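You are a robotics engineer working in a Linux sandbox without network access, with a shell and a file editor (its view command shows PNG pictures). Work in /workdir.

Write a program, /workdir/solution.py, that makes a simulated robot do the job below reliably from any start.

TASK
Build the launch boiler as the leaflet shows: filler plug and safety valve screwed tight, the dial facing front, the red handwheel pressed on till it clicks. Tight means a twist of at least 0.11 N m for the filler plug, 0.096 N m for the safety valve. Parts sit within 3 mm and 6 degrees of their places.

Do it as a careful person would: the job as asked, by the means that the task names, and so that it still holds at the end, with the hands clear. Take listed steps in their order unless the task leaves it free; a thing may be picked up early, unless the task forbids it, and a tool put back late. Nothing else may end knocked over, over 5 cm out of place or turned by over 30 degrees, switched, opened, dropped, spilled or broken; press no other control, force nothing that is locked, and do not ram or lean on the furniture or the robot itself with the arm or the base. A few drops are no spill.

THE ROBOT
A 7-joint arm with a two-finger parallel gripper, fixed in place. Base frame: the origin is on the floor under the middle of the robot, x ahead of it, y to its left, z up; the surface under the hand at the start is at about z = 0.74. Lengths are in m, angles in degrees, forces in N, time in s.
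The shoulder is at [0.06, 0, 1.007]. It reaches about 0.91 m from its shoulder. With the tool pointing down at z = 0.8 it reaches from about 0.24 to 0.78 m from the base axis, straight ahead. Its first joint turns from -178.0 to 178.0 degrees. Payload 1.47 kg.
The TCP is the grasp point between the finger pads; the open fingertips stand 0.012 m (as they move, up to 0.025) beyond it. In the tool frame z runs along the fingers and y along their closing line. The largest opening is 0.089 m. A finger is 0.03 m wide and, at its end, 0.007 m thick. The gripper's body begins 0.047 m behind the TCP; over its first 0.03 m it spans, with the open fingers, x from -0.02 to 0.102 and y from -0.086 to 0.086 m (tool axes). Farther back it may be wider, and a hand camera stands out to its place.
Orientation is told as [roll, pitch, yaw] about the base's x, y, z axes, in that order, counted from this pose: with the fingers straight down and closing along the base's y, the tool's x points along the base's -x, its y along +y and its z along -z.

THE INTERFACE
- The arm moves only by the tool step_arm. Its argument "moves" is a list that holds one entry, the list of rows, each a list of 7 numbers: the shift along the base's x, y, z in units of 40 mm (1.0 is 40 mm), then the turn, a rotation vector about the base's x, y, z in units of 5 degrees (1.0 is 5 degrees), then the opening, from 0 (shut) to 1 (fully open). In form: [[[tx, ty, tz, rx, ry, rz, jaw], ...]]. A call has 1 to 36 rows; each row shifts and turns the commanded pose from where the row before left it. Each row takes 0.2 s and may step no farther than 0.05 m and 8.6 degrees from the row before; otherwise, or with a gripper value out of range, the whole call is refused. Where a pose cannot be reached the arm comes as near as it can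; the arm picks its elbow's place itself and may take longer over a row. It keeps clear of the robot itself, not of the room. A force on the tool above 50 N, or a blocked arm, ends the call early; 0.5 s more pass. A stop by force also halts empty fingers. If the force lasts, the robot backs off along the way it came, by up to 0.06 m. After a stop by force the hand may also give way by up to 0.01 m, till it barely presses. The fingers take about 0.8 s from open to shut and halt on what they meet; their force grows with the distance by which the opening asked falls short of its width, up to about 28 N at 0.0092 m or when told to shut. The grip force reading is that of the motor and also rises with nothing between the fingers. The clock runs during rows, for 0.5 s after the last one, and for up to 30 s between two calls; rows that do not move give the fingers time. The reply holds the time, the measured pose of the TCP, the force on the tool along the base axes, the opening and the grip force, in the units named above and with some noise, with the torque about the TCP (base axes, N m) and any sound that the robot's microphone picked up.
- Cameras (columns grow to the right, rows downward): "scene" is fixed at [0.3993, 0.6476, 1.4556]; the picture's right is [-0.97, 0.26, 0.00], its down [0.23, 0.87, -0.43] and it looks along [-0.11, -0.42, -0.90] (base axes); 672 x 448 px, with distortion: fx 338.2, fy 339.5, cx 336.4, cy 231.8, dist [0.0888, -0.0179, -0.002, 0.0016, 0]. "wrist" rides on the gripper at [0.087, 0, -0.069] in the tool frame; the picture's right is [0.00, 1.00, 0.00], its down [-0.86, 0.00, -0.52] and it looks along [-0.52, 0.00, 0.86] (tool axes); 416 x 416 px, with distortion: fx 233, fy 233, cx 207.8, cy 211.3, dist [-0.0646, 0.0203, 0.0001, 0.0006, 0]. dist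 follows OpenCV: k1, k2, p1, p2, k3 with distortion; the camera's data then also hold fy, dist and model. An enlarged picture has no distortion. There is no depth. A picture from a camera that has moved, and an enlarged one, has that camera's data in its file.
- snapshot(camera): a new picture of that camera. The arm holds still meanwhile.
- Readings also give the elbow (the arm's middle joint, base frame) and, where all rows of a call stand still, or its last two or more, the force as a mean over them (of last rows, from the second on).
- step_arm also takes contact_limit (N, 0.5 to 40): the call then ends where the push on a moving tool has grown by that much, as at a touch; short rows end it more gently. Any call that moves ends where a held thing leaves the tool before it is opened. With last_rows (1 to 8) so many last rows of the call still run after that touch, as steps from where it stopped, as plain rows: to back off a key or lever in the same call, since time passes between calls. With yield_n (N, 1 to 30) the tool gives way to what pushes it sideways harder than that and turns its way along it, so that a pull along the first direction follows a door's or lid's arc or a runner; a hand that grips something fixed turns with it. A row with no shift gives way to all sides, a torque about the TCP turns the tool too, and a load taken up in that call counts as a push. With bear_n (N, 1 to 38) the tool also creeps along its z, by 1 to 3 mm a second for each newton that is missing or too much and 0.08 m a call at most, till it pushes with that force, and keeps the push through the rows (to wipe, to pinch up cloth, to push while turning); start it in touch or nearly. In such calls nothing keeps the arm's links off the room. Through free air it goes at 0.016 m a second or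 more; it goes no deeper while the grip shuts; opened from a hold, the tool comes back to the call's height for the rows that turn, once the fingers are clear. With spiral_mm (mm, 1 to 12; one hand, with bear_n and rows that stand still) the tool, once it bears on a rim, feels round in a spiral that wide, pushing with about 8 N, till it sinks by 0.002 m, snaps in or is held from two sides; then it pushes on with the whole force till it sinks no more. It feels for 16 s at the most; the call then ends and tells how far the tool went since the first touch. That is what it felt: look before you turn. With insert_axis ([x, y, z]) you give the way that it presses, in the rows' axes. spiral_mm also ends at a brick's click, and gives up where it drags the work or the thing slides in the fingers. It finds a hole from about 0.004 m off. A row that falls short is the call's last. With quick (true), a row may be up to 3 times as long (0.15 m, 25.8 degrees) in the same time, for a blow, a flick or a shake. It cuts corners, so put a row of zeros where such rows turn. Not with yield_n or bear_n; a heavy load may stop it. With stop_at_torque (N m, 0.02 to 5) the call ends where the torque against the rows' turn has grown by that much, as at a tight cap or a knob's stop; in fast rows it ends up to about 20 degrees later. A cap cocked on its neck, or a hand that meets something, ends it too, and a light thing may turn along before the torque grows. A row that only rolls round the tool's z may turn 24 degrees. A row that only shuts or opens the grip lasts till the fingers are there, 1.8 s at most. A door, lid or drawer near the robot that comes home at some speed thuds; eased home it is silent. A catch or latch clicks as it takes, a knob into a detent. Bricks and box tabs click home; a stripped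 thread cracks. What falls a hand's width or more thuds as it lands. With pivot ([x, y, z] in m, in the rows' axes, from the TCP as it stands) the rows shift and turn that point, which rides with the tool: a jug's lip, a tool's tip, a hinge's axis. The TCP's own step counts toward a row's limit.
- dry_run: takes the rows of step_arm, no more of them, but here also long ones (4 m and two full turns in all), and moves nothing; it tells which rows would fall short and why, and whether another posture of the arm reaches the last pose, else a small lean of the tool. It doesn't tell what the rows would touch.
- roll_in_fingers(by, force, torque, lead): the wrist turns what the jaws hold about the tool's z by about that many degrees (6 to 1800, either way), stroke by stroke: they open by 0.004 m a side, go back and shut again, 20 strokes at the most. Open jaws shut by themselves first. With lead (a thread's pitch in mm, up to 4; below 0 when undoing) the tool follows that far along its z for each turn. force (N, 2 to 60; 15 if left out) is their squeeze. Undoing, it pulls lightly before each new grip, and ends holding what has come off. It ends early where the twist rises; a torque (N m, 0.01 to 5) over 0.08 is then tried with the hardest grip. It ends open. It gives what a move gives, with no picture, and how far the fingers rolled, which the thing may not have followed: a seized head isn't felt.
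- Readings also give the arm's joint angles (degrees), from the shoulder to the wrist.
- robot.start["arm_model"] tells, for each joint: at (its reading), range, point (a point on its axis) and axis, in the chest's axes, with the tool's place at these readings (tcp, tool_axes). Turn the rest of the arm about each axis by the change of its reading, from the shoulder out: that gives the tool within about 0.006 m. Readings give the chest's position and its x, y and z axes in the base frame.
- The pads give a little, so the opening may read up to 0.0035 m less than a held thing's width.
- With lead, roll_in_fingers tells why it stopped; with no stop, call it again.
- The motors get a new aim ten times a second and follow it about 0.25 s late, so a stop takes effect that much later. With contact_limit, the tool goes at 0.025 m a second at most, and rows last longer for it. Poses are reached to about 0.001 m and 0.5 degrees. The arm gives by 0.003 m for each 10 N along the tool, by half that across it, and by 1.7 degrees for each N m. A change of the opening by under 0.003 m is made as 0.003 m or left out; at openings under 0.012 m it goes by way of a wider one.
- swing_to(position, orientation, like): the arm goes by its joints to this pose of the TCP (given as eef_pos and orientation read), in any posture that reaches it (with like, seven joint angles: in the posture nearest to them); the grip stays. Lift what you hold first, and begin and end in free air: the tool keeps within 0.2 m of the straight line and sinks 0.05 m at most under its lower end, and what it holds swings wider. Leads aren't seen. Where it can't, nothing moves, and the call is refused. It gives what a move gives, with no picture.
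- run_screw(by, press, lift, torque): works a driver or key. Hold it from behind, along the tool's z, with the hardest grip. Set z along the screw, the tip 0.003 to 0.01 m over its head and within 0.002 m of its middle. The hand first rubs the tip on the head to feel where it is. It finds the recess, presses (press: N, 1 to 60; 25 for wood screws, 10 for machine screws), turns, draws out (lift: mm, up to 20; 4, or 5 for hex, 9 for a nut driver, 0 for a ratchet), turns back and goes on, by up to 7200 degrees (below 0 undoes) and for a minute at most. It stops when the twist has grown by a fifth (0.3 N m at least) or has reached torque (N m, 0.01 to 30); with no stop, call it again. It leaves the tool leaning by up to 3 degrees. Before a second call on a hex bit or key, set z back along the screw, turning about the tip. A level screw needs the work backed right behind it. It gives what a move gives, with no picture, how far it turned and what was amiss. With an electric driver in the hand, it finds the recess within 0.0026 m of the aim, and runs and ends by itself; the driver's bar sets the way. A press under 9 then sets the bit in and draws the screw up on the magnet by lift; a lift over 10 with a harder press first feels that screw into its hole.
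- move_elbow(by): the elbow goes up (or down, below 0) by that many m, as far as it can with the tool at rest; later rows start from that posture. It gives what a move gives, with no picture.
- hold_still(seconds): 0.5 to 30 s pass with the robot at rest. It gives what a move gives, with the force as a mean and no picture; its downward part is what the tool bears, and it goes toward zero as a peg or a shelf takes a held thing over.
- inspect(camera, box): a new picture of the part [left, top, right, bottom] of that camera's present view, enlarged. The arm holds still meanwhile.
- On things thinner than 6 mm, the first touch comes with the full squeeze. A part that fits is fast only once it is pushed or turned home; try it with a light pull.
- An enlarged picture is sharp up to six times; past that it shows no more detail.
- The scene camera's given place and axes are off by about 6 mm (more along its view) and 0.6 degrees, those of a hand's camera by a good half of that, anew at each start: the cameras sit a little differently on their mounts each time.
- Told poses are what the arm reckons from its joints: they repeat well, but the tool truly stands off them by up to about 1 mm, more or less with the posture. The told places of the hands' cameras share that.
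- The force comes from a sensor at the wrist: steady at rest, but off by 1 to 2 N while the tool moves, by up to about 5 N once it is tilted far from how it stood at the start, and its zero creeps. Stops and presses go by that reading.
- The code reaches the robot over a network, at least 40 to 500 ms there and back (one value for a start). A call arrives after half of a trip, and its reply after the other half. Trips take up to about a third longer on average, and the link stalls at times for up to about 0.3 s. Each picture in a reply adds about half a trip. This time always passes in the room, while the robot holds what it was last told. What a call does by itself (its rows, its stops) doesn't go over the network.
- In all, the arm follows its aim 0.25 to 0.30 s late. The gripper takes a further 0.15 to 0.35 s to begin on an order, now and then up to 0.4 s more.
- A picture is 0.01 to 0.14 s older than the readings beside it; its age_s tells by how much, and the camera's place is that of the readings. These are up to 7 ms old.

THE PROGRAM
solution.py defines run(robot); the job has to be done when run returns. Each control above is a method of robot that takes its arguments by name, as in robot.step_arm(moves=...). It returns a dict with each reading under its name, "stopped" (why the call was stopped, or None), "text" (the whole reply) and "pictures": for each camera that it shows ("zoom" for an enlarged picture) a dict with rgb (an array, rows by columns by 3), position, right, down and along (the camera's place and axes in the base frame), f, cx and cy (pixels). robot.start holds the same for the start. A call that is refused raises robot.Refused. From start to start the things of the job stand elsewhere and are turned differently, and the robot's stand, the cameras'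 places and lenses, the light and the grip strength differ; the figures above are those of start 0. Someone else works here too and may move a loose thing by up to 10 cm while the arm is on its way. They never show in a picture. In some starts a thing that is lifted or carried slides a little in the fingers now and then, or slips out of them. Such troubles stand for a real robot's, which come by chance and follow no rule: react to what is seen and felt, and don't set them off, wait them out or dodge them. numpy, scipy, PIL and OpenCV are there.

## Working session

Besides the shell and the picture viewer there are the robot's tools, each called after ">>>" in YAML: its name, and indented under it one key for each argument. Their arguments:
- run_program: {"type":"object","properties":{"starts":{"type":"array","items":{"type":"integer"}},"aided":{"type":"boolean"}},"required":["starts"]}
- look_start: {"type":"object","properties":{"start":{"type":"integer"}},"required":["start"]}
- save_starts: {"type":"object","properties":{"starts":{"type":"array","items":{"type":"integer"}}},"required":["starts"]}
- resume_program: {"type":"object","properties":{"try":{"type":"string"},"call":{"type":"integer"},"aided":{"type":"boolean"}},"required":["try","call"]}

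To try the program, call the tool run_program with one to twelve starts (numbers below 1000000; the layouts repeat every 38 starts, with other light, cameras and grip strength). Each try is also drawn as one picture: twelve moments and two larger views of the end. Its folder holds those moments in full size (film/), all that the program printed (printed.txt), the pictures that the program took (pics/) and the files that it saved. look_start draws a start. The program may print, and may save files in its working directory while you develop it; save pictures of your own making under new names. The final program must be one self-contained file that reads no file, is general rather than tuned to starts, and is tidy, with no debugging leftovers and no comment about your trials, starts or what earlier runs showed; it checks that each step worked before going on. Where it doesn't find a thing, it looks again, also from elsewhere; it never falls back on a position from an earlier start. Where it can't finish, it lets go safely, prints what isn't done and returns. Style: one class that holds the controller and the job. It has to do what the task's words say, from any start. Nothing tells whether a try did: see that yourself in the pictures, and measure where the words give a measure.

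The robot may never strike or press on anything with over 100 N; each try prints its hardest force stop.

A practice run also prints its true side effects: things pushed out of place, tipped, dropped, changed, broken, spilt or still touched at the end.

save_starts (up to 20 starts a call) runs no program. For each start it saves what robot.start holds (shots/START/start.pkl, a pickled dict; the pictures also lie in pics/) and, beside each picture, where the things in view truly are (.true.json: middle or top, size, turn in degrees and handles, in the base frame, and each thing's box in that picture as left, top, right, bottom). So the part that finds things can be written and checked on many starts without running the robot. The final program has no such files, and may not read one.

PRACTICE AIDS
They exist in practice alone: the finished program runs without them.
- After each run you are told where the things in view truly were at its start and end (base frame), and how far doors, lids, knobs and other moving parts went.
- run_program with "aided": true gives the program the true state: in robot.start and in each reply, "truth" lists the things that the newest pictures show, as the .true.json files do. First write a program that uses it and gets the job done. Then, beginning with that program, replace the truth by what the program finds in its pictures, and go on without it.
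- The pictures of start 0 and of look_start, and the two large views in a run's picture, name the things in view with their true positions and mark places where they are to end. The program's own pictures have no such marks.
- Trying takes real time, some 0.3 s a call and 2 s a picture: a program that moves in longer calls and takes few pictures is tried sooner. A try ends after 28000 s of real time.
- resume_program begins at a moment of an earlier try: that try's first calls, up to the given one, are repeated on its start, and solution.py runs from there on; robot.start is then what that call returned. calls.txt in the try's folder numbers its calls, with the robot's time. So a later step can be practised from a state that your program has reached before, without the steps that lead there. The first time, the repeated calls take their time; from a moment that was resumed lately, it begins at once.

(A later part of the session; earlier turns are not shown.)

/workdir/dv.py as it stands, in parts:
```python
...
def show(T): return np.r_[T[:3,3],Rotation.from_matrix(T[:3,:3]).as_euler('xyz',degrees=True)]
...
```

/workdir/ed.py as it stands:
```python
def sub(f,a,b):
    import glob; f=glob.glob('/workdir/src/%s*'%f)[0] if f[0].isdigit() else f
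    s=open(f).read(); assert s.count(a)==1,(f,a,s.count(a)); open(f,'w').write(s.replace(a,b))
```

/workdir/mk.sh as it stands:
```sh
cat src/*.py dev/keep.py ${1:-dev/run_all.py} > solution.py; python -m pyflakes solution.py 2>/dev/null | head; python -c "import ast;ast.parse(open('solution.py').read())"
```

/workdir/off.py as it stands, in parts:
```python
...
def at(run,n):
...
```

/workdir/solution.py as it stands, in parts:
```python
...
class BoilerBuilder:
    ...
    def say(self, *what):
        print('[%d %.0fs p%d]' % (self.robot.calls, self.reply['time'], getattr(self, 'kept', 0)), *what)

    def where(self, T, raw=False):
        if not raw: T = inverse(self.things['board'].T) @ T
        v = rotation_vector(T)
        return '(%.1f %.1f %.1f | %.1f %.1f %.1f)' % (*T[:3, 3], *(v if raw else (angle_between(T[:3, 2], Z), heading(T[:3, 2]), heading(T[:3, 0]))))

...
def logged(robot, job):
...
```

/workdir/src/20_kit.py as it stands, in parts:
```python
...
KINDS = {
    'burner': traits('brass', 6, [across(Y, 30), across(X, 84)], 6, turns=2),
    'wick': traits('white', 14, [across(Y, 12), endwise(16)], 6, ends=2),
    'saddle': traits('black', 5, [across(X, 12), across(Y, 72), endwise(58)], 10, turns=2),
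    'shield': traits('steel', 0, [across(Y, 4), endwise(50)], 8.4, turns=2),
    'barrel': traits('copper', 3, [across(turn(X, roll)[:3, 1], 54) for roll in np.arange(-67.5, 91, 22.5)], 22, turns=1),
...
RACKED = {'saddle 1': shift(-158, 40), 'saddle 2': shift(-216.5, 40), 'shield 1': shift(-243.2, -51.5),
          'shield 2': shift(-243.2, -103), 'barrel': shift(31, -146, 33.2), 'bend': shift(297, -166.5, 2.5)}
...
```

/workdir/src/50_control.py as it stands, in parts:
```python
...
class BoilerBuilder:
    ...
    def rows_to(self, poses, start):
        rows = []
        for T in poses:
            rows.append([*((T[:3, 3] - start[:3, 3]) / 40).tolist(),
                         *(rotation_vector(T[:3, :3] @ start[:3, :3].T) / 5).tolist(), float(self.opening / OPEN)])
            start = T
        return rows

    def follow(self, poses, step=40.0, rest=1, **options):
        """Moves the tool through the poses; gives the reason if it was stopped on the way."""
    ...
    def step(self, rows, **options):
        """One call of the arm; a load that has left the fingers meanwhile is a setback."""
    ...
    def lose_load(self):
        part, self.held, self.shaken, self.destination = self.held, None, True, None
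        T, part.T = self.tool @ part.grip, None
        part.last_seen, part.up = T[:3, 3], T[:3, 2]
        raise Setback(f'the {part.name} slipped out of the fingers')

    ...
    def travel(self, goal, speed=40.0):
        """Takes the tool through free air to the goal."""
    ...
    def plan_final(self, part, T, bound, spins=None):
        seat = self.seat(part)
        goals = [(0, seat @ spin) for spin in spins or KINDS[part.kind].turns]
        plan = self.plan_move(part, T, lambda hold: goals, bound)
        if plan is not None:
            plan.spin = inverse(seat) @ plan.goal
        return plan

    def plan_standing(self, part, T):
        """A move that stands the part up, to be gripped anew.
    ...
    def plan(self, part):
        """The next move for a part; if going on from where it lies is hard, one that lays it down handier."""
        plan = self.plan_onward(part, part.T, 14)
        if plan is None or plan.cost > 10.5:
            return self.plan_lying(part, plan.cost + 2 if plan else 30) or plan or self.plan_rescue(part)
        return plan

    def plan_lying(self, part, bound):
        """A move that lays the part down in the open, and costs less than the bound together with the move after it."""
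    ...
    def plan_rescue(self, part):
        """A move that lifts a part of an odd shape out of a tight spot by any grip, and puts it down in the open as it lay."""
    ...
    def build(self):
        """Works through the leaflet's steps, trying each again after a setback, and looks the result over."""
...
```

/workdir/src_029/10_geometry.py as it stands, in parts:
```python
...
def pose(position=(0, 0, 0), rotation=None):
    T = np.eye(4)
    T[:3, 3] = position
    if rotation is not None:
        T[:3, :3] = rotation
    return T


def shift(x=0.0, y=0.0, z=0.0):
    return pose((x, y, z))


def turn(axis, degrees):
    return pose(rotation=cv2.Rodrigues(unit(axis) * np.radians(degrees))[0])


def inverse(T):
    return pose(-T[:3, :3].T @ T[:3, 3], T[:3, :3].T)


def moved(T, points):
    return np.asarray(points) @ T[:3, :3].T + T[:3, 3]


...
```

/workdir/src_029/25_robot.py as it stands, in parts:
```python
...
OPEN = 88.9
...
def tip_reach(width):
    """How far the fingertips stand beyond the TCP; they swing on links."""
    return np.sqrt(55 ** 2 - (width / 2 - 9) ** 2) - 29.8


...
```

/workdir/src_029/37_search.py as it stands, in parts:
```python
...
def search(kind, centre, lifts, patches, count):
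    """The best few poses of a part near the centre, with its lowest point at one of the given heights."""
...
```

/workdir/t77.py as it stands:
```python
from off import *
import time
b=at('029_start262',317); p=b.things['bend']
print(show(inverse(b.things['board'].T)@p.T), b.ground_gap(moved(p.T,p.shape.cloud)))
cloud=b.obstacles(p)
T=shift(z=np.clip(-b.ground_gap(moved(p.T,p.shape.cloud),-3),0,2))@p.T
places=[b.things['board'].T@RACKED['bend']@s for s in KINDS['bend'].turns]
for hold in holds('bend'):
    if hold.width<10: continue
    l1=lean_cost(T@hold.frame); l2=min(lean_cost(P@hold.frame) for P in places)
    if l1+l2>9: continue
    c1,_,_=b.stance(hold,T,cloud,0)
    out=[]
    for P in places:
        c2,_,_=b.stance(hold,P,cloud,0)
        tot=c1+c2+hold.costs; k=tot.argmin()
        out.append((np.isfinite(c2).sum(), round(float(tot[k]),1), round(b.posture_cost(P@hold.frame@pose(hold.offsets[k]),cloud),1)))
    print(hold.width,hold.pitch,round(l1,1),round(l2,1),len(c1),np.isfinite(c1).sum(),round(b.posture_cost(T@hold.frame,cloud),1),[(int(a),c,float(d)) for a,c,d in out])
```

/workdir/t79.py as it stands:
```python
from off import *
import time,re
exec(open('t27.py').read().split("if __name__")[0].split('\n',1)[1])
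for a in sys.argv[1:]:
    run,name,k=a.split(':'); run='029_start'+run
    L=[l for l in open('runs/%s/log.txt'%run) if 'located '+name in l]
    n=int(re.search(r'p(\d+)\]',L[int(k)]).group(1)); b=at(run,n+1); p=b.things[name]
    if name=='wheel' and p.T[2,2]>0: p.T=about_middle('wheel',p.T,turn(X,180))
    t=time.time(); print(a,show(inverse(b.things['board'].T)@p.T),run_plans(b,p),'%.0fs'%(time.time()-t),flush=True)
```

```bash
cd /workdir && cat ed.py off.py | head -80; grep -h "located bend" runs/028_start2*/log.txt | head -12; grep -c "located bend" runs/029_start*/log.txt
```

```text
def sub(f,a,b):
    import glob; f=glob.glob('/workdir/src/%s*'%f)[0] if f[0].isdigit() else f
    s=open(f).read(); assert s.count(a)==1,(f,a,s.count(a)); open(f,'w').write(s.replace(a,b))
from dv import *
exec(compile(open('src/50_control.py').read()+open('dev/keep.py').read(),'src/50_control.py','exec'))
class Fake: calls=0; truth=None
def blank(d):
    b=BoilerBuilder.__new__(BoilerBuilder); b.arm=arm_model(d['start']); b.things={}; b.held=None; b.clutter=np.zeros((0,3)); b.table=d['table']
    b.lens=d['lens']; b.mount=d['mount']; b.robot=Fake(); b.reply={'time':0}; b.width=b.opening=OPEN
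    b.say=lambda *a: print(*a); b.dead_ends=[]
    return b
def at(run,n):
    S=stream(run); d=S[-1]; b=blank(d); k=next(k for k in S if k.get('n')==n)
    done=[c for c in S[:[id(x) for x in S].index(id(k))] if 'checkpoint' in c]
    for name,T in k['things'].items():
        t=b.add(name,name.rstrip(' 12'),T)
        if name in [c['checkpoint'] for c in done]: t.host=HOSTS[name]
    b.wood=next(c for c in S if 'checkpoint' in c)['state']['wood']
    b.tool=b.aim=k['tool']; b.width=b.opening=k['width']; b.joints=joints_for(b.arm,b.tool)
    if k['held']: b.held=b.things[k['held'][0]]; b.held.grip=k['held'][1]
    b.S={x['n']:x for x in S if 'picture' in x}; b.view=lambda n: as_view(b.S[n],d['lens'])
    return b
def builder(s):
    d=stream('013_start%d'%s)[-1]; det=pickle.load(open('det_%d.pkl'%s,'rb')); b=blank(d)
    B=det['B']; b.add('board','board',B); b.add('bedplate','bedplate',d['things']['bedplate']); b.add('leaflet','leaflet',det['L']); b.add('racks','racks',B)
    for name,_,_ in STEPS: b.add(name,name.rstrip(' 12'),B@RACKED[name] if name in RACKED else None)
    for k,T in det['F']: next(t for t in b.things.values() if t.kind==k and t.T is None).T=T
    return b
def swept(run):
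    "builder and survey views of a run"
    S=stream(run); d=S[-1]; b=blank(d); ks=[k for k in S if 'picture' in k and k['tag']=='sweep'][:12]
    for name in ('board','bedplate'): b.add(name,name,ks[0]['things'][name])
    vs=[as_view(k,d['lens']) for k in ks]; b.wide=vs[1::2]; vs=vs[::2]
    b.wood=wood_tone(vs,b.things['board'].T); b.add('leaflet','leaflet',d['things']['leaflet']); b.add('racks','racks',b.things['board'].T)
    for name,_,_ in STEPS: b.add(name,name.rstrip(' 12'),b.things['board'].T@RACKED[name] if name in RACKED else None)
    b.tool=ks[-1]['tool']
    return b,b.steady(vs)
[1362 2787s p266] located bend (296.8 -164.4 -1.7 | 1.2 -66.9 0.5) s0.77 i0.79 o0.03 moved 4.3
[998 1966s p192] located bend (296.8 -165.3 -1.3 | 0.7 -151.9 -1.0) s0.73 i0.78 o0.04 moved 3.7
[1091 2135s p191] located bend (297.1 -165.0 -2.2 | 0.8 -72.3 0.4) s0.84 i0.79 o0.04 moved 4.5
[1008 2030s p180] located bend (296.9 -167.6 -1.7 | 1.6 92.3 0.0) s0.68 i0.73 o0.04 moved 3.7
[858 1721s p151] located bend (296.8 -163.9 -2.0 | 1.0 -65.1 0.2) s0.79 i0.81 o0.06 moved 4.8
[935 1900s p161] located bend (296.5 -164.2 -1.8 | 1.1 -56.5 0.2) s0.82 i0.80 o0.04 moved 4.5
[897 1944s p156] located bend (296.2 -166.0 -1.8 | 0.6 -73.3 -179.4) s0.79 i0.80 o0.06 moved 4.0
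[928 2005s p163] located bend (296.4 -165.8 -1.6 | 1.0 -102.8 180.0) s0.81 i0.80 o0.06 moved 1.2
[1017 1989s p199] located bend (296.7 -165.0 -1.6 | 1.4 -81.1 0.0) s0.74 i0.79 o0.03 moved 3.9
[1258 2511s p226] located bend (297.0 -164.3 -2.0 | 0.9 -105.8 179.3) s0.68 i0.78 o0.04 moved 4.6
[1337 2622s p259] located bend (283.8 -195.2 2.0 | 93.4 -150.8 120.5) s0.69 i0.75 o0.01 moved 2.2
[1372 2692s p265] located bend (302.0 -193.9 -1.8 | 88.9 -155.7 114.0) s0.70 i0.77 o0.01 moved 1.7
runs/029_start228/log.txt:20
runs/029_start229/log.txt:24
runs/029_start230/log.txt:0
runs/029_start231/log.txt:21
runs/029_start232/log.txt:21
runs/029_start233/log.txt:22
runs/029_start261/log.txt:3
runs/029_start262/log.txt:20
```

```bash
cd /workdir && for r in 262 228 229 231; do echo == $r; grep -h "located bend\|plan bend" runs/029_start$r/log.txt | cut -c1-170 | head -12; done
```

```text
== 262
[1385 3218s p270] located bend (296.7 -166.1 -0.6 | 0.0 97.4 -0.1) s0.89 i0.83 o0.04 moved 0.8
[1385 3218s p270] plan bend final cost 0.9 pitch 0 w6 open 19/19 tip [ 0.   0.  21.5] lean 0 0
[1487 3441s p306] located bend (188.3 -58.8 14.4 | 101.8 -130.0 142.9) s0.91 i0.82 o0.00 moved 1.1
[1487 3441s p306] plan bend via cost 3.1 pitch 0 w60 open 73/73 tip [-3.   5.6 23.7] lean 0 0
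[1529 3555s p311] located bend (340.7 -78.1 6.0 | 95.4 -68.7 -158.7) s0.96 i0.84 o0.00 moved 5.8
[1529 3555s p311] plan bend via cost 3.8 pitch 90 w51 open 64/64 tip [0.  4.  6.6] lean 5 0
[1571 3676s p316] located bend (333.6 -83.2 6.1 | 95.5 -45.0 45.0) s0.91 i0.88 o0.00 moved 2.7
[1571 3676s p316] plan bend via cost 3.8 pitch -90 w51 open 64/64 tip [-0.  -4.   6.6] lean 6 0
[1614 3792s p321] located bend (332.5 -83.5 6.1 | 95.5 -44.7 45.3) s0.91 i0.88 o0.00 moved 2.5
[1614 3792s p321] plan bend via cost 4.0 pitch -98 w51 open 64/64 tip [-0.  -2.4 21.9] lean 2 8
[1657 3907s p326] located bend (332.5 -83.2 6.1 | 95.6 -44.1 45.9) s0.90 i0.88 o0.00 moved 2.4
[1657 3907s p326] plan bend via cost 4.0 pitch -98 w45 open 58/58 tip [ 0.  -2.3 37.1] lean 2 8
== 228
[1246 2492s p241] located bend (295.9 -167.3 -0.6 | 0.2 -63.0 0.2) s0.92 i0.82 o0.04 moved 1.5
[1246 2492s p241] plan bend final cost 0.9 pitch 0 w6 open 19/19 tip [ 0.   0.  21.5] lean 0 0
[1325 2612s p274] located bend (268.3 -139.9 -0.7 | 0.1 100.1 -179.7) s0.95 i0.85 o0.01 moved 1.8
[1325 2612s p274] plan bend final cost 0.9 pitch 0 w6 open 19/19 tip [ 0.   0.  21.5] lean 0 0
[1402 2725s p307] located bend (275.5 -137.4 6.4 | 95.6 91.4 -178.6) s0.93 i0.88 o0.00 moved 1.9
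[1402 2725s p307] plan bend via cost 3.8 pitch -90 w51 open 64/64 tip [-0.  -4.   6.6] lean 6 0
[1447 2833s p312] located bend (326.6 -99.6 6.3 | 95.3 -0.7 89.3) s0.92 i0.87 o0.00 moved 1.5
[1447 2833s p312] plan bend via cost 4.0 pitch -98 w51 open 64/64 tip [-0.  -2.4 21.9] lean 2 8
[1487 2931s p317] located bend (324.8 -99.7 6.1 | 95.3 0.0 90.0) s0.92 i0.87 o0.00 moved 3.0
[1487 2931s p317] plan bend via cost 4.2 pitch -98 w45 open 58/58 tip [ 0.  -2.3 37.1] lean 2 8
[1533 3039s p322] located bend (326.5 -99.8 6.2 | 95.0 -0.2 89.9) s0.90 i0.87 o0.00 moved 2.4
[1533 3039s p322] plan bend via cost 4.5 pitch -90 w51 open 64/64 tip [-0.  -4.   3.6] lean 5 0
== 229
[1259 2779s p231] located bend (297.3 -166.0 -0.3 | 0.2 111.8 0.1) s0.89 i0.80 o0.05 moved 0.7
[1259 2779s p231] plan bend final cost 0.9 pitch 0 w6 open 19/19 tip [ 0.   0.  21.5] lean 0 0
[1337 2915s p264] located bend (296.4 -165.2 -0.9 | 0.1 129.2 -180.0) s0.90 i0.81 o0.04 moved 1.0
[1337 2915s p264] plan bend final cost 0.9 pitch 0 w6 open 19/19 tip [ 0.   0.  21.5] lean 0 0
[1416 3052s p297] located bend (297.2 -164.9 -1.0 | 0.1 135.0 179.8) s0.89 i0.81 o0.03 moved 1.3
[1416 3052s p297] plan bend final cost 0.9 pitch 0 w6 open 19/19 tip [ 0.   0.  21.5] lean 0 0
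[1496 3183s p330] located bend (296.9 -164.8 -1.0 | 0.1 135.2 -179.7) s0.88 i0.81 o0.04 moved 1.4
[1496 3183s p330] plan bend final cost 1.0 pitch -8 w6 open 19/19 tip [ 3.3  0.  22.9] lean 7 8
[1603 3388s p366] located bend (238.6 29.2 1.8 | 76.5 -76.2 -166.2) s0.95 i0.90 o0.01 moved 0.8
[1603 3388s p366] plan bend final cost 7.0 pitch 38 w45 open 58/51 tip [ 0.  -6.3 23.1] lean 39 38
[1705 3586s p403] located bend (236.9 1.7 5.8 | 95.5 -90.3 179.7) s0.92 i0.80 o0.01 moved 1.2
[1705 3586s p403] plan bend via cost 5.6 pitch 98 w45 open 58/58 tip [-0.   2.5 43.1] lean 2 8
== 231
[1762 3458s p355] located bend (297.0 -165.4 -0.3 | 0.4 59.8 0.0) s0.91 i0.82 o0.04 moved 1.3
[1762 3458s p355] plan bend final cost 0.9 pitch 0 w6 open 19/19 tip [ 0.   0.  21.5] lean 0 0
[1842 3572s p389] located bend (281.7 -151.3 -0.1 | 0.1 1.7 179.7) s0.95 i0.85 o0.01 moved 0.6
[1842 3572s p389] plan bend final cost 0.9 pitch 0 w6 open 19/19 tip [ 0.   0.  21.5] lean 0 0
[1943 3735s p426] located bend (194.9 -36.0 11.5 | 87.7 -148.5 120.7) s0.89 i0.85 o0.00 moved 0.5
[1943 3735s p426] plan bend via cost 5.2 pitch 0 w49 open 62/62 tip [-14.1   4.6  24.4] lean 0 0
[1961 3800s p430] located bend (194.8 -36.0 11.1 | 87.6 -148.5 120.7) s0.90 i0.84 o0.00 moved 1.6
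[1961 3800s p430] plan bend via cost 5.8 pitch 0 w48 open 62/62 tip [ 8.2  0.9 24.8] lean 0 0
[2009 3905s p435] located bend (369.7 -86.3 6.4 | 95.2 -147.3 122.7) s0.92 i0.87 o0.00 moved 4.0
[2009 3905s p435] plan bend via cost 3.9 pitch 90 w51 open 64/64 tip [0.  4.  3.6] lean 5 0
[2049 4013s p440] located bend (324.6 -99.9 6.6 | 95.5 -0.1 90.0) s0.93 i0.88 o0.00 moved 3.4
[2049 4013s p440] plan bend via cost 3.8 pitch -90 w51 open 64/64 tip [-0.  -4.   6.6] lean 5 0
```

```bash
cd /workdir && cat > t80.py <<'EOF'
from off import *
import time,re
def case(run,k):
    run='029_start'+run
    L=[l for l in open('runs/%s/log.txt'%run) if 'located bend' in l]
    n=int(re.search(r'p(\d+)\]',L[k]).group(1)); b=at(run,n+1); return b,b.things['bend']
for run,k in (('262',3),('228',3),('231',5),('229',5)):
    b,p=case(run,k)
    out=[]
    for z in (2.5,4,5.5,7):
        RACKED['bend']=shift(297,-166.5,z)
        t=time.time(); plan=b.plan_standing(p,p.T)
        out.append('z%.1f: %s'%(z,'None' if plan is None else '%.1f/%.0f/w%.0f %s'%(plan.cost,plan.pitch,plan.width,moved(inverse(plan.grip), Z * tip_reach(plan.width)).round(1))))
    f=b.plan_final(p,p.T,20)
    print(run,show(inverse(b.things['board'].T)@p.T),' | '.join(out),'final',f and (round(f.cost,1),f.pitch,f.width),flush=True)
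EOF
python3 t80.py; python3 t77.py | head -70
```

```text
262 [333.61 -83.22   6.08  95.55  -0.15  44.97] z2.5: 11.7/-30/w51 [-0.   7.8  8.2] | z4.0: 11.2/-30/w51 [-0.   7.8  8.2] | z5.5: 10.3/-30/w51 [-0.   8.9  4.1] | z7.0: 9.4/-30/w51 [-0.   8.9  4.1] final None
228 [326.64 -99.64   6.26  95.3    0.11  89.3 ] z2.5: None | z4.0: None | z5.5: 9.7/-30/w51 [-0.   8.9  4.1] | z7.0: 8.8/-30/w51 [-0.   8.9  4.1] final None
231 [324.63 -99.93   6.6   95.46   0.09  89.96] z2.5: 10.4/-30/w51 [-0.   7.8  8.2] | z4.0: 9.9/-30/w51 [-0.   7.8  8.2] | z5.5: 9.6/-30/w51 [-0.   8.9  4.1] | z7.0: 8.7/-30/w51 [-0.   8.9  4.1] final None
229 [236.95   1.68   5.79 -95.46   0.15 179.67] z2.5: 14.3/30/w51 [ 0.  -7.8  8.2] | z4.0: 13.8/30/w51 [ 0.  -7.8  8.2] | z5.5: 13.4/30/w51 [ 0.  -8.9  4.1] | z7.0: 12.6/30/w51 [ 0.  -8.9  4.1] final None
[333.61 -83.22   6.08  95.55  -0.15  44.97] -1.2218337882376318
45.2 -82.5 0.1 3.4 72 0 0.0 [(0, inf, inf), (0, inf, inf)]
45.2 -82.5 0.1 3.4 72 0 0.0 [(4, inf, inf), (72, inf, inf)]
45.2 -75.0 0.2 2.8 72 0 0.0 [(0, inf, inf), (0, inf, 3.2)]
45.2 -75.0 0.2 2.8 72 0 0.0 [(72, inf, inf), (72, inf, inf)]
45.2 -67.5 0.4 2.2 57 0 0.0 [(0, inf, inf), (0, inf, 3.2)]
45.2 -67.5 0.4 2.2 57 0 0.0 [(57, inf, inf), (57, inf, 4.9)]
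45.2 -60.0 0.6 1.8 55 0 0.0 [(0, inf, inf), (0, inf, 2.9)]
45.2 -60.0 0.6 1.8 55 0 0.0 [(55, inf, inf), (55, inf, 4.2)]
45.2 -52.5 0.9 1.4 51 0 0.1 [(0, inf, 2.8), (36, inf, 2.4)]
45.2 -52.5 0.9 1.4 51 0 0.0 [(51, inf, 4.4), (51, inf, 3.7)]
45.2 -45.0 1.3 1.0 66 0 0.6 [(31, inf, 0.0), (66, inf, 2.4)]
45.2 -45.0 1.3 1.0 66 0 0.2 [(66, inf, 1.8), (66, inf, 3.1)]
45.2 -37.5 1.7 0.7 76 0 1.0 [(76, inf, 0.0), (76, inf, 2.6)]
45.2 -37.5 1.7 0.7 76 0 0.3 [(76, inf, 1.8), (76, inf, 2.6)]
45.2 -30.0 2.1 0.4 67 0 inf [(67, inf, 0.0), (67, inf, 2.0)]
45.2 -30.0 2.1 0.4 67 0 inf [(67, inf, 1.8), (67, inf, 2.0)]
45.2 -22.5 2.6 0.2 86 0 inf [(86, inf, 0.0), (86, inf, 1.2)]
45.2 -22.5 2.6 0.2 86 0 inf [(86, inf, 1.7), (86, inf, 1.2)]
45.2 -15.0 3.2 0.1 97 0 inf [(97, inf, 0.0), (97, inf, 1.0)]
45.2 -15.0 3.2 0.1 97 0 inf [(97, inf, 1.6), (97, inf, 0.5)]
51.4 -82.5 0.1 3.4 170 7 0.0 [(0, inf, inf), (0, inf, inf)]
51.4 -82.5 0.1 3.4 170 7 0.0 [(0, inf, inf), (0, inf, inf)]
51.4 -75.0 0.2 2.8 168 4 0.0 [(0, inf, inf), (0, inf, inf)]
51.4 -75.0 0.2 2.8 168 4 0.0 [(0, inf, inf), (19, inf, inf)]
51.4 -67.5 0.4 2.2 177 5 0.0 [(0, inf, inf), (0, inf, 3.1)]
51.4 -67.5 0.4 2.2 177 5 0.0 [(19, inf, inf), (19, inf, inf)]
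51.4 -60.0 0.6 1.8 180 2 0.0 [(0, inf, inf), (0, inf, 2.9)]
51.4 -60.0 0.6 1.8 180 2 0.0 [(20, inf, inf), (20, inf, 4.4)]
51.4 -52.5 0.9 1.4 160 3 0.1 [(0, inf, 2.5), (0, inf, 2.5)]
51.4 -52.5 0.9 1.4 160 1 0.0 [(10, inf, 4.2), (10, inf, 3.9)]
51.4 -45.0 1.3 1.0 156 4 0.6 [(0, inf, 0.0), (7, inf, 2.4)]
51.4 -45.0 1.3 1.0 156 0 0.2 [(7, inf, 1.8), (7, inf, 3.4)]
51.4 -37.5 1.7 0.7 146 6 1.0 [(7, inf, 0.0), (7, inf, 2.7)]
51.4 -37.5 1.7 0.7 146 0 0.3 [(7, inf, 1.8), (7, inf, 2.9)]
51.4 -30.0 2.1 0.4 136 5 inf [(18, 7.3, 0.0), (18, 7.3, 2.6)]
51.4 -30.0 2.1 0.4 136 0 inf [(18, inf, 1.8), (18, inf, 2.4)]
51.4 -22.5 2.6 0.2 130 0 inf [(31, inf, 0.0), (31, inf, 1.4)]
51.4 -22.5 2.6 0.2 130 0 inf [(31, inf, 1.7), (31, inf, 1.4)]
51.4 -15.0 3.2 0.1 109 0 inf [(38, inf, 0.0), (38, inf, 1.2)]
51.4 -15.0 3.2 0.1 109 0 inf [(38, inf, 1.6), (38, inf, 0.8)]
```

```bash
cd /workdir && grep -H -B1 -A14 "plan bend via" runs/01[4-9]*/log.txt runs/02[0-8]*/log.txt | grep "located bend\|plan bend\|grip w\|lower \|slipped\|missed" | cut -c6-230 | head -60
```

```text
024_start158/log.txt-[1754 3033s p391] located bend (132.1 -101.6 3.1 | 78.6 88.9 179.2) s0.67 i0.73 o0.00 moved 2.0
024_start158/log.txt:[1754 3033s p391] plan bend via cost 5.7 pitch -90 w52 open 65/65 tip [ 0. -4. 25.] lean 11 0
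024_start158/log.txt-[1766 3060s p392] grip w51.6 of 51.5 27.0 [-0.8  0.2  0.9] [-0.1 -0.5]
024_start158/log.txt-[1785 3088s p393] lower 0.9,-0.5,16.8:0.0,0.0,0.0 -0.2,0.4,14.8:0.1,0.1,-0.1 -0.4,0.6,12.5:-0.2,0.0,0.0 0.1,-0.4,11.5:0.0,0.0,0.0 0.1,-0.3,9.1:-0.2,0.1,-0.1 -0.0,-0.2,8.2:0.0,0.0,-0.1 -0.4,0.8,6.9:0.0,0.1
024_start158/log.txt-[1797 3110s p396] located bend (-263.9 -149.1 6.9 | 96.8 -0.8 89.3) s0.69 i0.83 o0.00 moved 2.3
024_start158/log.txt:[1797 3110s p396] plan bend via cost 11.0 pitch -38 w46 open 59/59 tip [-0.   7.4 14.9] lean 59 37
024_start158/log.txt-[1807 3130s p397] grip w44.0 of 46.0 22.9 [ 0.5  0.7 -1.3] [-0.   0.2]
024_start158/log.txt-the bend slipped out of the fingers
024_start158/log.txt-[1868 3193s p429] located bend (-264.0 -150.7 7.1 | 96.9 -1.4 88.7) s0.70 i0.82 o0.00 moved 1.1
024_start158/log.txt:[1868 3193s p429] plan bend via cost 11.4 pitch -38 w46 open 59/59 tip [-0.   7.4 14.9] lean 59 37
024_start158/log.txt-[1880 3218s p430] grip w44.0 of 46.0 22.7 [ 0.6  0.6 -0.9] [ 0.4 -0.6]
024_start158/log.txt-[1914 3268s p431] lower 0.8,0.0,18.5:0.0,0.0,0.0 -0.1,-0.4,16.3:0.2,-0.1,0.2 -0.3,0.5,13.6:0.1,-0.1,0.3 -0.3,-0.3,11.5:0.1,0.0,0.2 0.7,0.0,10.5:0.1,-0.2,0.1 -0.3,-0.3,9.1:0.1,-0.2,0.0 0.5,0.4,7.8:0.0,-0.2
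024_start158/log.txt-[1929 3300s p434] located bend (-263.7 -151.8 6.1 | 96.9 -1.7 87.9) s0.69 i0.78 o0.01 moved 3.2
024_start158/log.txt:[1929 3300s p434] plan bend via cost 4.6 pitch -98 w52 open 65/65 tip [-0.  -2.3 22.3] lean 3 8
024_start158/log.txt-[1941 3325s p435] grip w49.6 of 51.5 22.9 [-1.2  0.1  3.7] [0.5 0.5]
024_start158/log.txt-the bend slipped out of the fingers
024_start158/log.txt-[2005 3404s p468] located bend (-262.3 -144.7 6.9 | 96.7 -2.0 88.2) s0.69 i0.82 o0.00 moved 0.7
024_start158/log.txt:[2005 3404s p468] plan bend via cost 13.3 pitch -38 w46 open 59/59 tip [-0.   7.4 14.9] lean 59 37
024_start158/log.txt-[2017 3425s p469] grip w44.0 of 46.0 22.5 [ 0.   0.2 -1.1] [-0.2 -0.5]
024_start158/log.txt-[2040 3464s p470] lower 0.1,0.7,18.3:0.0,0.0,0.0 0.5,-0.1,15.9:0.0,0.0,0.1 0.5,-0.2,13.4:0.1,-0.1,-0.1 -0.4,-0.6,10.9:0.0,-0.2,0.1 -0.2,0.8,10.0:0.1,-0.2,0.0 0.4,-0.4,8.5:0.0,0.2,-0.2 -0.5,0.5,7.3:-0.4,-0
024_start158/log.txt-[2051 3481s p473] located bend (298.1 -166.0 -0.0 | 0.5 43.5 -179.8) s0.80 i0.75 o0.04 moved 2.6
024_start158/log.txt-[2051 3481s p473] plan bend final cost 1.2 pitch 15 w6 open 19/19 tip [-6.   0.  25.6] lean 15 15
024_start158/log.txt-[2062 3502s p474] grip w6.0 of 6.0 26.5 [-0.8  0.8  0.8] [-0.1 -0.1]
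025_start167/log.txt-[1578 2811s p364] located bend (213.9 -7.7 5.2 | 96.7 -35.1 55.1) s0.76 i0.84 o0.01 moved 2.0
025_start167/log.txt:[1578 2811s p364] plan bend via cost 4.5 pitch -98 w52 open 65/65 tip [-0.  -2.3 22.3] lean 2 8
025_start167/log.txt-[1591 2862s p365] grip w51.4 of 51.5 28.0 [0.5 1.2 2.7] [0.1 0.8]
025_start167/log.txt-[1612 2891s p366] lower -0.2,-0.2,17.7:0.0,0.0,0.0 0.2,0.0,15.5:-0.1,-0.1,0.2 0.2,0.1,13.4:-0.3,-0.2,0.4 0.5,0.1,11.3:-0.2,-0.2,0.4 -0.9,0.0,10.0:-0.3,-0.1,0.3 0.5,0.2,8.9:-0.4,-0.1,0.2 -0.1,-0.5,6.8:-0.2
025_start167/log.txt-[1624 2913s p369] located bend (334.2 -83.9 5.9 | 96.3 -45.3 44.8) s0.75 i0.84 o0.00 moved 2.8
025_start167/log.txt:[1624 2913s p369] plan bend via cost 8.5 pitch -30 w46 open 59/59 tip [-0.   8.6 15.9] lean 66 30
025_start167/log.txt-[1638 2941s p370] grip w44.0 of 46.0 23.5 [0.4 1.3 3.3] [-0.2  0.7]
025_start167/log.txt-the bend slipped out of the fingers
025_start167/log.txt-[1707 3031s p402] located bend (304.8 -87.2 6.6 | 97.1 -49.9 40.1) s0.65 i0.84 o0.00 moved 1.9
025_start167/log.txt:[1707 3031s p402] plan bend via cost 8.8 pitch -38 w46 open 59/59 tip [-0.   7.5 19.9] lean 60 37
025_start167/log.txt-[1721 3059s p403] grip w44.0 of 46.0 22.9 [0.2 1.6 2.9] [ 0.5 -0.4]
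025_start167/log.txt-[1750 3101s p404] lower 0.1,0.2,18.6:0.0,0.0,0.0 0.2,-0.0,16.2:-0.1,-0.4,0.2 0.3,0.1,14.1:-0.3,-0.4,0.0 -0.0,0.2,11.4:-0.5,-0.4,-0.2 -0.1,-0.0,10.1:-0.5,0.0,0.1 0.1,-0.1,9.1:-0.1,-0.1,0.3 -0.2,0.1,8.0:-0.
025_start167/log.txt-[1761 3117s p407] located bend (296.7 -169.2 6.7 | 1.3 -97.2 -179.3) s0.84 i0.81 o0.03 moved 2.7
025_start167/log.txt-[1761 3117s p407] plan bend final cost 0.9 pitch 0 w6 open 19/19 tip [ 0.  0. 19.] lean 1 0
025_start167/log.txt-[1773 3139s p408] grip w5.6 of 6.0 26.6 [0.7 1.3 4.7] [0.2 0. ]
025_start167/log.txt-the bend slipped out of the fingers
025_start176/log.txt-[1619 3264s p362] located bend (243.3 31.9 0.6 | 75.9 -66.9 -157.1) s0.65 i0.81 o0.01 moved 1.4
025_start176/log.txt:[1619 3264s p362] plan bend via cost 5.0 pitch 30 w46 open 59/59 tip [ 0.  -8.6 15.9] lean 46 30
025_start176/log.txt-[1629 3288s p363] grip w43.9 of 46.0 23.7 [0.  1.  0.9] [0.  0.2]
025_start176/log.txt-the bend slipped out of the fingers
025_start176/log.txt-[1717 3419s p399] located bend (240.6 31.5 0.6 | 75.2 -64.2 -154.4) s0.65 i0.80 o0.01 moved 1.7
025_start176/log.txt:[1717 3419s p399] plan bend via cost 4.9 pitch 22 w46 open 59/59 tip [ 0.  -9.2 15.9] lean 53 22
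025_start176/log.txt-[1727 3443s p400] grip w43.9 of 46.0 23.4 [0.1 0.2 1.3] [-0.1 -0.1]
025_start176/log.txt-[1755 3487s p401] lower 0.2,-0.7,18.3:0.0,0.0,0.0 0.0,0.3,15.9:-0.2,0.1,0.0 -0.2,-0.5,13.8:-0.2,-0.1,0.1 0.6,0.5,11.3:0.0,-0.1,0.1 -0.9,0.3,10.5:-0.1,0.0,-0.1 -0.1,-0.5,9.3:0.0,-0.1,-0.1 0.9,0.7,7.1:-0.3,
025_start176/log.txt-[1768 3516s p404] located bend (296.7 -167.6 -1.3 | 1.4 82.9 -179.8) s0.67 i0.75 o0.04 moved 10.2
025_start176/log.txt-[1768 3516s p404] plan bend final cost 0.9 pitch 0 w6 open 19/19 tip [ 0.  0. 22.] lean 1 0
025_start176/log.txt-[1780 3541s p405] grip w5.4 of 6.0 26.5 [-0.1  0.4  0.1] [-0.1  0.9]
025_start176/log.txt-the bend slipped out of the fingers
```

```bash
cd /workdir && python3 - <<'EOF'
from ed import sub
sub('20',"'bend': shift(297, -166.5, 2.5)}","'bend': shift(297, -166.5)}")
sub('50',"""            places = [board @ RACKED[part.name] @ spin for spin in KINDS[part.kind].turns]
""","""            places = [board @ shift(z=6.5 * (part.kind == 'bend')) @ RACKED[part.name] @ spin for spin in KINDS[part.kind].turns]
""")
sub('50',"""        It goes on the board or in its holder; a shield on end against a saddle, the dial into its socket facing another way.\"\"\"""",
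"""        It goes on the board or in its holder: the bend with the ends of its legs only, to drop in when it is let go.
        A shield goes on end against a saddle, and the dial into its socket facing another way.\"\"\"""")
sub('50',"""        if plan is None or plan.cost > 10.5:
            return self.plan_lying(part, plan.cost + 2 if plan else 30) or plan or self.plan_rescue(part)
        return plan
""","""        if plan is not None and plan.cost < 10.5 + 2.5 * part.layings:
            return plan
        laying = self.plan_lying(part, plan.cost + 2 if plan else 30)
        part.layings += laying is not None
        return laying or plan or self.plan_rescue(part)
""")
sub('50',"done=False, tries=0, searches=0, doubts=0, tried_holds=Counter())","done=False, tries=0, searches=0, layings=0, doubts=0, tried_holds=Counter())")
EOF
time python3 t79.py 262:bend:1 262:bend:2 262:bend:3 228:bend:2 228:bend:3 231:bend:2 231:bend:4 231:bend:5 229:bend:5 232:bend:-5 233:bend:-5
```

```text
262:bend:1 [ 188.3   -58.79   14.42 -102.17  -13.51  142.89]  via 3.1/0/w60 via 4.1/98/w51 via 9.7/30/w51 0.9/0/w6 45s
262:bend:2 [ 340.67  -78.14    5.96  -95.4    -0.02 -158.7 ]  via 11.1/30/w51 0.9/0/w6 28s
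262:bend:3 [333.61 -83.22   6.08  95.55  -0.15  44.97]  via 9.6/-30/w51 0.9/0/w6 1s
228:bend:2 [ 275.52 -137.35    6.39   95.6     0.02 -178.65]  via 3.5/-98/w51 via 9.0/-30/w51 0.9/0/w6 20s
228:bend:3 [326.64 -99.64   6.26  95.3    0.11  89.3 ]  via 9.1/-30/w51 0.9/0/w6 1s
231:bend:2 [194.9  -35.97  11.53 -87.55 -18.1  120.7 ]  via 5.2/0/w49 via 6.9/98/w45 via 8.6/38/w45 0.9/0/w6 27s
231:bend:4 [369.71 -86.26   6.39 -95.24   0.11 122.7 ]  via 3.5/98/w51 via 8.9/30/w51 0.9/0/w6 30s
231:bend:5 [324.63 -99.93   6.6   95.46   0.09  89.96]  via 8.9/-30/w51 0.9/0/w6 1s
229:bend:5 [236.95   1.68   5.79 -95.46   0.15 179.67]  via 5.8/98/w45 via 7.7/38/w45 0.9/0/w6 20s
232:bend:-5 [331.93 -81.16   6.16  95.7    0.29  44.76]  via 8.5/-30/w51 0.9/0/w6 1s
233:bend:-5 [333.37 -83.07   5.89  95.15  -0.13  45.33]  via 9.7/-30/w51 0.9/0/w6 1s
real	2m57.881s
user	2m56.496s
sys	0m1.327s
```

```bash
cd /workdir && cat dev/run_many.py; cat dev/run_all.py; cat dev/keep.py; grep -n "DEV" src/*.py | cut -c1-110
```

```text
def drop_it(rng):
    def drop(b, part):
        seat = b.seat(part)[:3, 3]
        here = (b.tool @ part.grip)[:3, 3]
        share = rng.choice([0, 0, rng.uniform(0, 0.5), rng.uniform(0.3, 0.95)])
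        up = rng.uniform(0, 50) if share == 0 else max(20, b.table + (150 if share > 0.5 else 110) - here[2])
        goal = pose((seat - here) * (1, 1, 0) * share + Z * up) @ b.tool
        try:
            if share: b.travel(goal)
            else: b.follow([goal], step=12)
        except Setback:
            if b.held is None: raise
            if b.tool[2, 3] > b.table + 250: return
        b.say('DROP', part.name, b.where(b.tool @ part.grip))
        b.opening = min(OPEN, b.width + 8)
        b.step(b.rows_to([pose(rng.normal(size=3) * (4, 4, 0) * k) @ b.aim for k in (0, 1, 2)], b.aim))
        b.lose_load()
    return drop


def run(robot):
    rng = np.random.default_rng(int(robot.start['pictures']['scene']['rgb'].astype(int).sum()))
    def job(b):
        w = np.array(list(WEIGHTS.values()), float)
        b.drops = {}
        for name in rng.choice(list(WEIGHTS), COUNT, p=w / w.sum()): b.drops.setdefault(str(name), []).append(drop_it(rng))
        print('[', 'drops', {k: len(v) for k, v in b.drops.items()})
        skipped, todo = [], b.unfinished
        b.unfinished = lambda: [n for n in todo() if n not in skipped]
        try:
            while True:
                try:
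                    return b.build()
                except Setback as setback:
                    print('GAVE UP', setback)
                    name = b.unfinished()[0]
                    if name in ('barrel', 'saddle 1', 'saddle 2') or 'bedplate' in str(setback): raise
                    gone = [name] + [n for n in HOSTS if HOSTS[n] == name] + ['bend'] * name.startswith('sep')
                    skipped += gone
                    if b.things[name].T is None: b.things[name].T = shift(z=-500); b.things[name].last_seen = None
                    b.find_bedplate = b.survey = lambda: None
        finally:
            b.unfinished = todo
    logged(robot, job)


COUNT = 7
WEIGHTS = {'burner': 1, 'wick 1': 0.7, 'wick 2': 0.7, 'saddle 1': 1, 'saddle 2': 1, 'shield 1': 1, 'shield 2': 1.2, 'barrel': 1, 'plug': 1, 'valve': 1,
           'dome': 1, 'dial': 1.3, 'wheel': 1, 'separator': 1, 'separator top': 1, 'bend': 9, 'funnel': 1, 'funnel top': 1}


def run(robot):
    logged(robot, BoilerBuilder.build)

    def keep(self, view, picture):
        import pickle
        p = dict(picture); p['rgb'] = cv2.imencode('.jpg', p['rgb'].clip(0, 255).astype(np.uint8), [cv2.IMWRITE_JPEG_QUALITY, 96, cv2.IMWRITE_JPEG_SAMPLING_FACTOR, cv2.IMWRITE_JPEG_SAMPLING_FACTOR_444])[1].ravel()
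        self.kept = getattr(self, 'kept', -1) + 1
        pickle.dump(dict(picture=p, n=self.kept, tool=view.tool, width=view.width, tag=getattr(self, 'tag', ''), lens=self.lens, mount=self.mount, time=self.reply['time'],
                         truth=self.robot.truth, things={n: t.T for n, t in self.things.items()}, held=self.held and (self.held.name, self.held.grip)), open('log.pkl', 'ab'))

    def mishap(self, part, plan):
        drops = getattr(self, 'drops', {}).get(part.name)
        if drops and plan.spin is not None:
            part.tries = part.searches = 0; part.tried_holds.clear()
            drops.pop(0)(self, part)

    def dump(self, **more):
        import pickle
        pickle.dump(dict(lens=self.lens, mount=self.mount, table=self.table, wood=getattr(self, 'wood', None), things={n: t.T for n, t in self.things.items()}, start={k: v for k, v in self.robot.start.items() if k != 'pictures'}, **more), open('log.pkl', 'ab'))

    def say(self, *what):
        print('[%d %.0fs p%d]' % (self.robot.calls, self.reply['time'], getattr(self, 'kept', 0)), *what)

    def where(self, T, raw=False):
        if not raw: T = inverse(self.things['board'].T) @ T
        v = rotation_vector(T)
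        return '(%.1f %.1f %.1f | %.1f %.1f %.1f)' % (*T[:3, 3], *(v if raw else (angle_between(T[:3, 2], Z), heading(T[:3, 2]), heading(T[:3, 0]))))

    def checkpoint(self, name):
        import pickle, time
        pickle.dump(dict(checkpoint=name, call=self.robot.calls, state=dict(wood=self.wood)), open('log.pkl', 'ab'))
        import resource
        self.say('== done', name, 'cpu %.0f' % time.process_time(), 'rss %.0f' % (resource.getrusage(0).ru_maxrss / 1024))


class Counted:
    def __init__(self, robot): self._r = robot; self.calls = 0; self.truth = None; self.start = robot.start; self.Refused = robot.Refused
    def __getattr__(self, name):
        f = getattr(self._r, name)
        def call(**k):
            self.calls += 1
            r = f(**k)
            if 'truth' in r: self.truth = r['truth']
            return r
        return call


def logged(robot, job):
    import contextlib, traceback
    np.set_printoptions(precision=2, suppress=True, linewidth=200)
    b = BoilerBuilder(Counted(robot))
    with open('log.txt', 'w', buffering=1) as f, contextlib.redirect_stdout(f):
        try:
            job(b)
        except Setback as setback:
            print(setback)
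        except Exception:
            print('CRASH ' + traceback.format_exc()[-700:])
        b.dump()
        b.finish()
    print('; '.join('%s x%d' % (l.strip(), n) if n > 1 else l.strip() for l, n in Counter(l for l in open('log.txt') if l[0] != '[' and l[:4] != 'lens').items()), b.robot.calls)
src/50_control.py:28:        self.trail = []  # DEV
src/50_control.py:69:        if 'heard' in self.reply['text']: self.say('heard', self.reply['text'].partition(
src/50_control.py:70:        if self.reply['stopped']: self.say('stopped:', self.reply['stopped'], self.force)
src/50_control.py:183:                if apart(self.aim, self.tool) > 1.5: self.say('off by', departure(self.a
src/50_control.py:189:            self.say('travel:', stopped, '%.1f' % apart(goal, self.tool), np.round(self.
src/50_control.py:250:        self.keep(view, picture)  # DEV
src/50_control.py:340:        print('lens', lens[:3, 3].round(1), rotation_vector(lens).round(2), T[:3, 3].rou
src/50_control.py:407:            self.say('found', one.kind, self.where(one.T), 's%.2f i%.2f o%.2f' % (one.su
src/50_control.py:446:                        self.say('gone', part.name, 's%.2f i%.2f o%.2f' % (one.support, 
src/50_control.py:478:            self.say('located', part.name, self.where(one.T), 's%.2f i%.2f o%.2f' % (one
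src/50_control.py:728:        self.say('hover', self.where(one.T), 's%.2f last %.2f' % (one.support, support))
src/50_control.py:746:            self.say('touch down', self.where(inverse(plan.start @ inverse(plan.grip)) @
src/50_control.py:749:        self.say('grip', 'w%.1f of %.1f' % (self.width, plan.width), self.reply['grasp_f
src/50_control.py:762:        self.mishap(part, plan)  # DEV
src/50_control.py:767:        self.say('push', self.where(start), self.where(end))  # DEV
src/50_control.py:802:            self.say('pitch? s%.2f vs %.2f' % (tipped.support, one.support), self.where(
src/50_control.py:804:        self.say('in hand s%.2f' % one.support, self.where(inverse(pads) @ one.T @ inver
src/50_control.py:821:            self.trail.append('%.1f,%.1f,%.1f:%.1f,%.1f,%.1f' % (*away, *force))  # DEV
src/50_control.py:829:        self.say('lower', *self.trail); self.trail.clear()  # DEV
src/50_control.py:897:        self.say('assembly', (moved(change, middle) - middle).round(1), 'yaw %.2f' % rot
src/50_control.py:935:            self.say('seated' if entered else 'STUCK', self.where(inverse(goal) @ self.t
src/50_control.py:956:        one = max(fits, key=lambda one: one.support)  # DEV
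src/50_control.py:957:        self.say('sits', part.name, 's%.2f n%d' % (there, count), 'best %.2f' % one.supp
src/50_control.py:1015:        self.say('roll', self.where(inverse(tool) @ self.tool, 1), self.joints[6], stop
src/50_control.py:1026:        self.say('touch', (self.tool - tool)[:3, 3].round(1), self.force - self.unloade
src/50_control.py:1030:                self.say('press', force, (self.tool - tool)[:3, 3].round(1), self.force
src/50_control.py:1041:        self.tag = part.name  # DEV
src/50_control.py:1048:            self.say('plan', part.name, 'via' if plan.spin is None else 'final', 'cost 
src/50_control.py:1063:        self.checkpoint(part.name)  # DEV
src/50_control.py:1067:        self.tag = 'review'  # DEV
src/50_control.py:1090:        self.tag = 'cal'  # DEV
src/50_control.py:1092:        self.tag = 'sweep'  # DEV
```

```bash
cd /workdir && cat > dev/run_two.py <<'EOF'


def run(robot):
    rng = np.random.default_rng(int(robot.start['pictures']['scene']['rgb'].astype(int).sum()))

    def drop(b, part):
        seat = b.seat(part)[:3, 3]
        here = (b.tool @ part.grip)[:3, 3]
        goal = pose((seat - here) * (1, 1, 0) * 0.3 + Z * max(20, b.table + 90 - here[2])) @ b.tool
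        b.travel(goal)
        b.follow([b.aim @ turn(Y, 0) @ turn(X, 25)], step=12)
        b.say('DROP', part.name, b.where(b.tool @ part.grip))
        b.opening = min(OPEN, b.width + 8)
        b.step(b.rows_to([pose(rng.normal(size=3) * (4, 4, 0) * k) @ b.aim for k in (0, 1, 2)], b.aim))
        b.lose_load()

    def job(b):
        b.drops = {'bend': [drop]}
        survey = b.survey
        def flipped():
            survey()
            b.things['wheel'].up = -Z
        b.survey = flipped
        b.build()
    logged(robot, job)
EOF
sh mk.sh dev/run_two.py
```

```text
(no output)
```

>>> run_program:
  starts: [234,235]

```text
start 234: the program ran to its end; ended at 7197 s after 3732 calls; force stops 0; side effects: none; picture: runs/030_start234/film.png
truly, at the start (base frame, m): spirit burner middle [0.217, 0.38, 0.764], turned -151.0 degrees; ceramic wick middle [0.234, 0.326, 0.76], turned -92.0 degrees; black boiler saddle middle [0.324, 0.501, 0.781], turned -45.0 degrees; pierced side shield middle [0.163, 0.46, 0.777], turned -45.0 degrees; ceramic wick middle [0.126, 0.335, 0.746], turned -42.0 degrees; black boiler saddle middle [0.283, 0.542, 0.781], turned -45.0 degrees; pierced side shield middle [0.199, 0.496, 0.777], turned -45.0 degrees; copper boiler barrel middle [0.335, 0.226, 0.793], turned -45.0 degrees; brass steam dome middle [0.658, -0.036, 0.755], turned -130.0 degrees; pressure dial middle [0.603, 0.132, 0.778], turned -45.0 degrees; black funnel middle [0.671, 0.233, 0.792], turned 47.0 degrees; copper funnel top middle [0.614, 0.199, 0.762], turned 0.0 degrees; oil separator middle [0.206, 0.597, 0.783], turned -14.0 degrees; black separator top middle [0.556, 0.08, 0.765], turned -45.0 degrees; copper exhaust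 bend middle [0.5, 0.033, 0.777], turned -45.0 degrees; filler plug middle [0.559, 0.177, 0.765], turned -45.0 degrees
truly, at the end (base frame, m): spirit burner middle [0.408, 0.36, 0.776], turned 135.0 degrees; black boiler saddle middle [0.452, 0.317, 0.793], turned -45.0 degrees; pierced side shield middle [0.386, 0.339, 0.789], turned 135.0 degrees; black boiler saddle middle [0.364, 0.404, 0.793], turned -45.0 degrees; pierced side shield middle [0.429, 0.383, 0.789], turned 135.0 degrees; copper boiler barrel middle [0.418, 0.35, 0.835], turned -45.0 degrees; brass steam dome middle [0.442, 0.328, 0.879], turned 120.0 degrees; pressure dial middle [0.35, 0.418, 0.881], turned -45.0 degrees; black funnel middle [0.472, 0.297, 0.898], turned 154.0 degrees; copper funnel top middle [0.472, 0.297, 0.94], turned -82.0 degrees; oil separator middle [0.439, 0.201, 0.783], turned -169.0 degrees; black separator top middle [0.602, 0.064, 0.765], turned 26.0 degrees; copper exhaust bend middle [0.506, 0.258, 0.856], turned -56.0 degrees; filler plug middle [0.378, 0.39, 0.868], turned 157.0 degrees; safety valve middle [0.411, 0.358, 0.873], turned 135.0 degrees; red handwheel middle [0.442, 0.328, 0.896], turned -161.0 degrees
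the plug slipped out of the fingers; stopped in row 11: the held thing left the tool; the commanded pose is now the measured one; the dome slipped out of the fingers x2; the wheel did not click and is taken to be upside down; the bend slipped out of the fingers; the arm did not get there: it fell short; the bend does not sit in its place x4; the separator top seems to be out of its place; the bend seems to be out of its place; the arm did not get there: no clear way x21; stopped in row 24: the held thing left the tool; the commanded pose is now the measured one; the separator top slipped out of the fingers; the separator seems to be out of its place; the separator slipped out of the fingers; the separator could not be put in its place; not done: separator, separator top, bend 3732

start 235: the program ran to its end; ended at 3041 s after 1707 calls; force stops 0; side effects: none; picture: runs/030_start235/film.png
truly, at the start (base frame, m): spirit burner middle [0.309, 0.279, 0.764], turned 163.0 degrees; ceramic wick middle [0.334, 0.172, 0.76], turned -55.0 degrees; black boiler saddle middle [0.533, 0.225, 0.781], turned -90.0 degrees; pierced side shield middle [0.39, 0.31, 0.777], turned -90.0 degrees; ceramic wick middle [0.612, 0.349, 0.748], turned 89.0 degrees; black boiler saddle middle [0.533, 0.283, 0.781], turned -90.0 degrees; pierced side shield middle [0.442, 0.31, 0.777], turned -90.0 degrees; copper boiler barrel middle [0.347, 0.023, 0.793], turned -90.0 degrees; brass steam dome middle [0.375, -0.262, 0.773], turned 146.0 degrees; pressure dial middle [0.47, -0.233, 0.778], turned -90.0 degrees; black funnel middle [0.557, -0.157, 0.792], turned -40.0 degrees; copper funnel top middle [0.587, -0.225, 0.762], turned -61.0 degrees; oil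 separator middle [0.56, 0.443, 0.759], turned 164.0 degrees; black separator top middle [0.315, -0.155, 0.765], turned 137.0 degrees; copper exhaust bend middle [0.327, -0.23, 0.777], turned -90.0 degrees; filler plug middle [0.501, -0.147, 0.763], turned -51.0 degrees
truly, at the end (base frame, m): spirit burner middle [0.494, 0.068, 0.776], turned -90.0 degrees; ceramic wick middle [0.493, 0.044, 0.79], turned 168.0 degrees; black boiler saddle middle [0.494, 0.005, 0.793], turned -90.0 degrees; pierced side shield middle [0.463, 0.067, 0.789], turned 90.0 degrees; black boiler saddle middle [0.493, 0.129, 0.793], turned -90.0 degrees; pierced side shield middle [0.524, 0.068, 0.789], turned 90.0 degrees; copper boiler barrel middle [0.494, 0.053, 0.835], turned -89.0 degrees; brass steam dome middle [0.494, 0.02, 0.879], turned -69.0 degrees; pressure dial middle [0.493, 0.149, 0.881], turned -89.0 degrees; black funnel middle [0.495, -0.022, 0.898], turned -161.0 degrees; copper funnel top middle [0.495, -0.022, 0.94], turned 79.0 degrees; oil separator middle [0.494, -0.088, 0.795], turned 82.0 degrees; black separator top middle [0.494, -0.088, 0.832], turned -169.0 degrees; copper exhaust bend middle [0.495, -0.069, 0.861], turned -92.0 degrees; filler plug middle [0.493, 0.11, 0.868], turned -126.0 degrees; safety valve middle [0.494, 0.064, 0.873], turned 152.0 degrees
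the barrel slipped out of the fingers; stopped in row 23: the held thing left the tool; the commanded pose is now the measured one; the valve slipped out of the fingers; the wheel did not click and is taken to be upside down; the bend slipped out of the fingers x2; the boiler is built 1707
```

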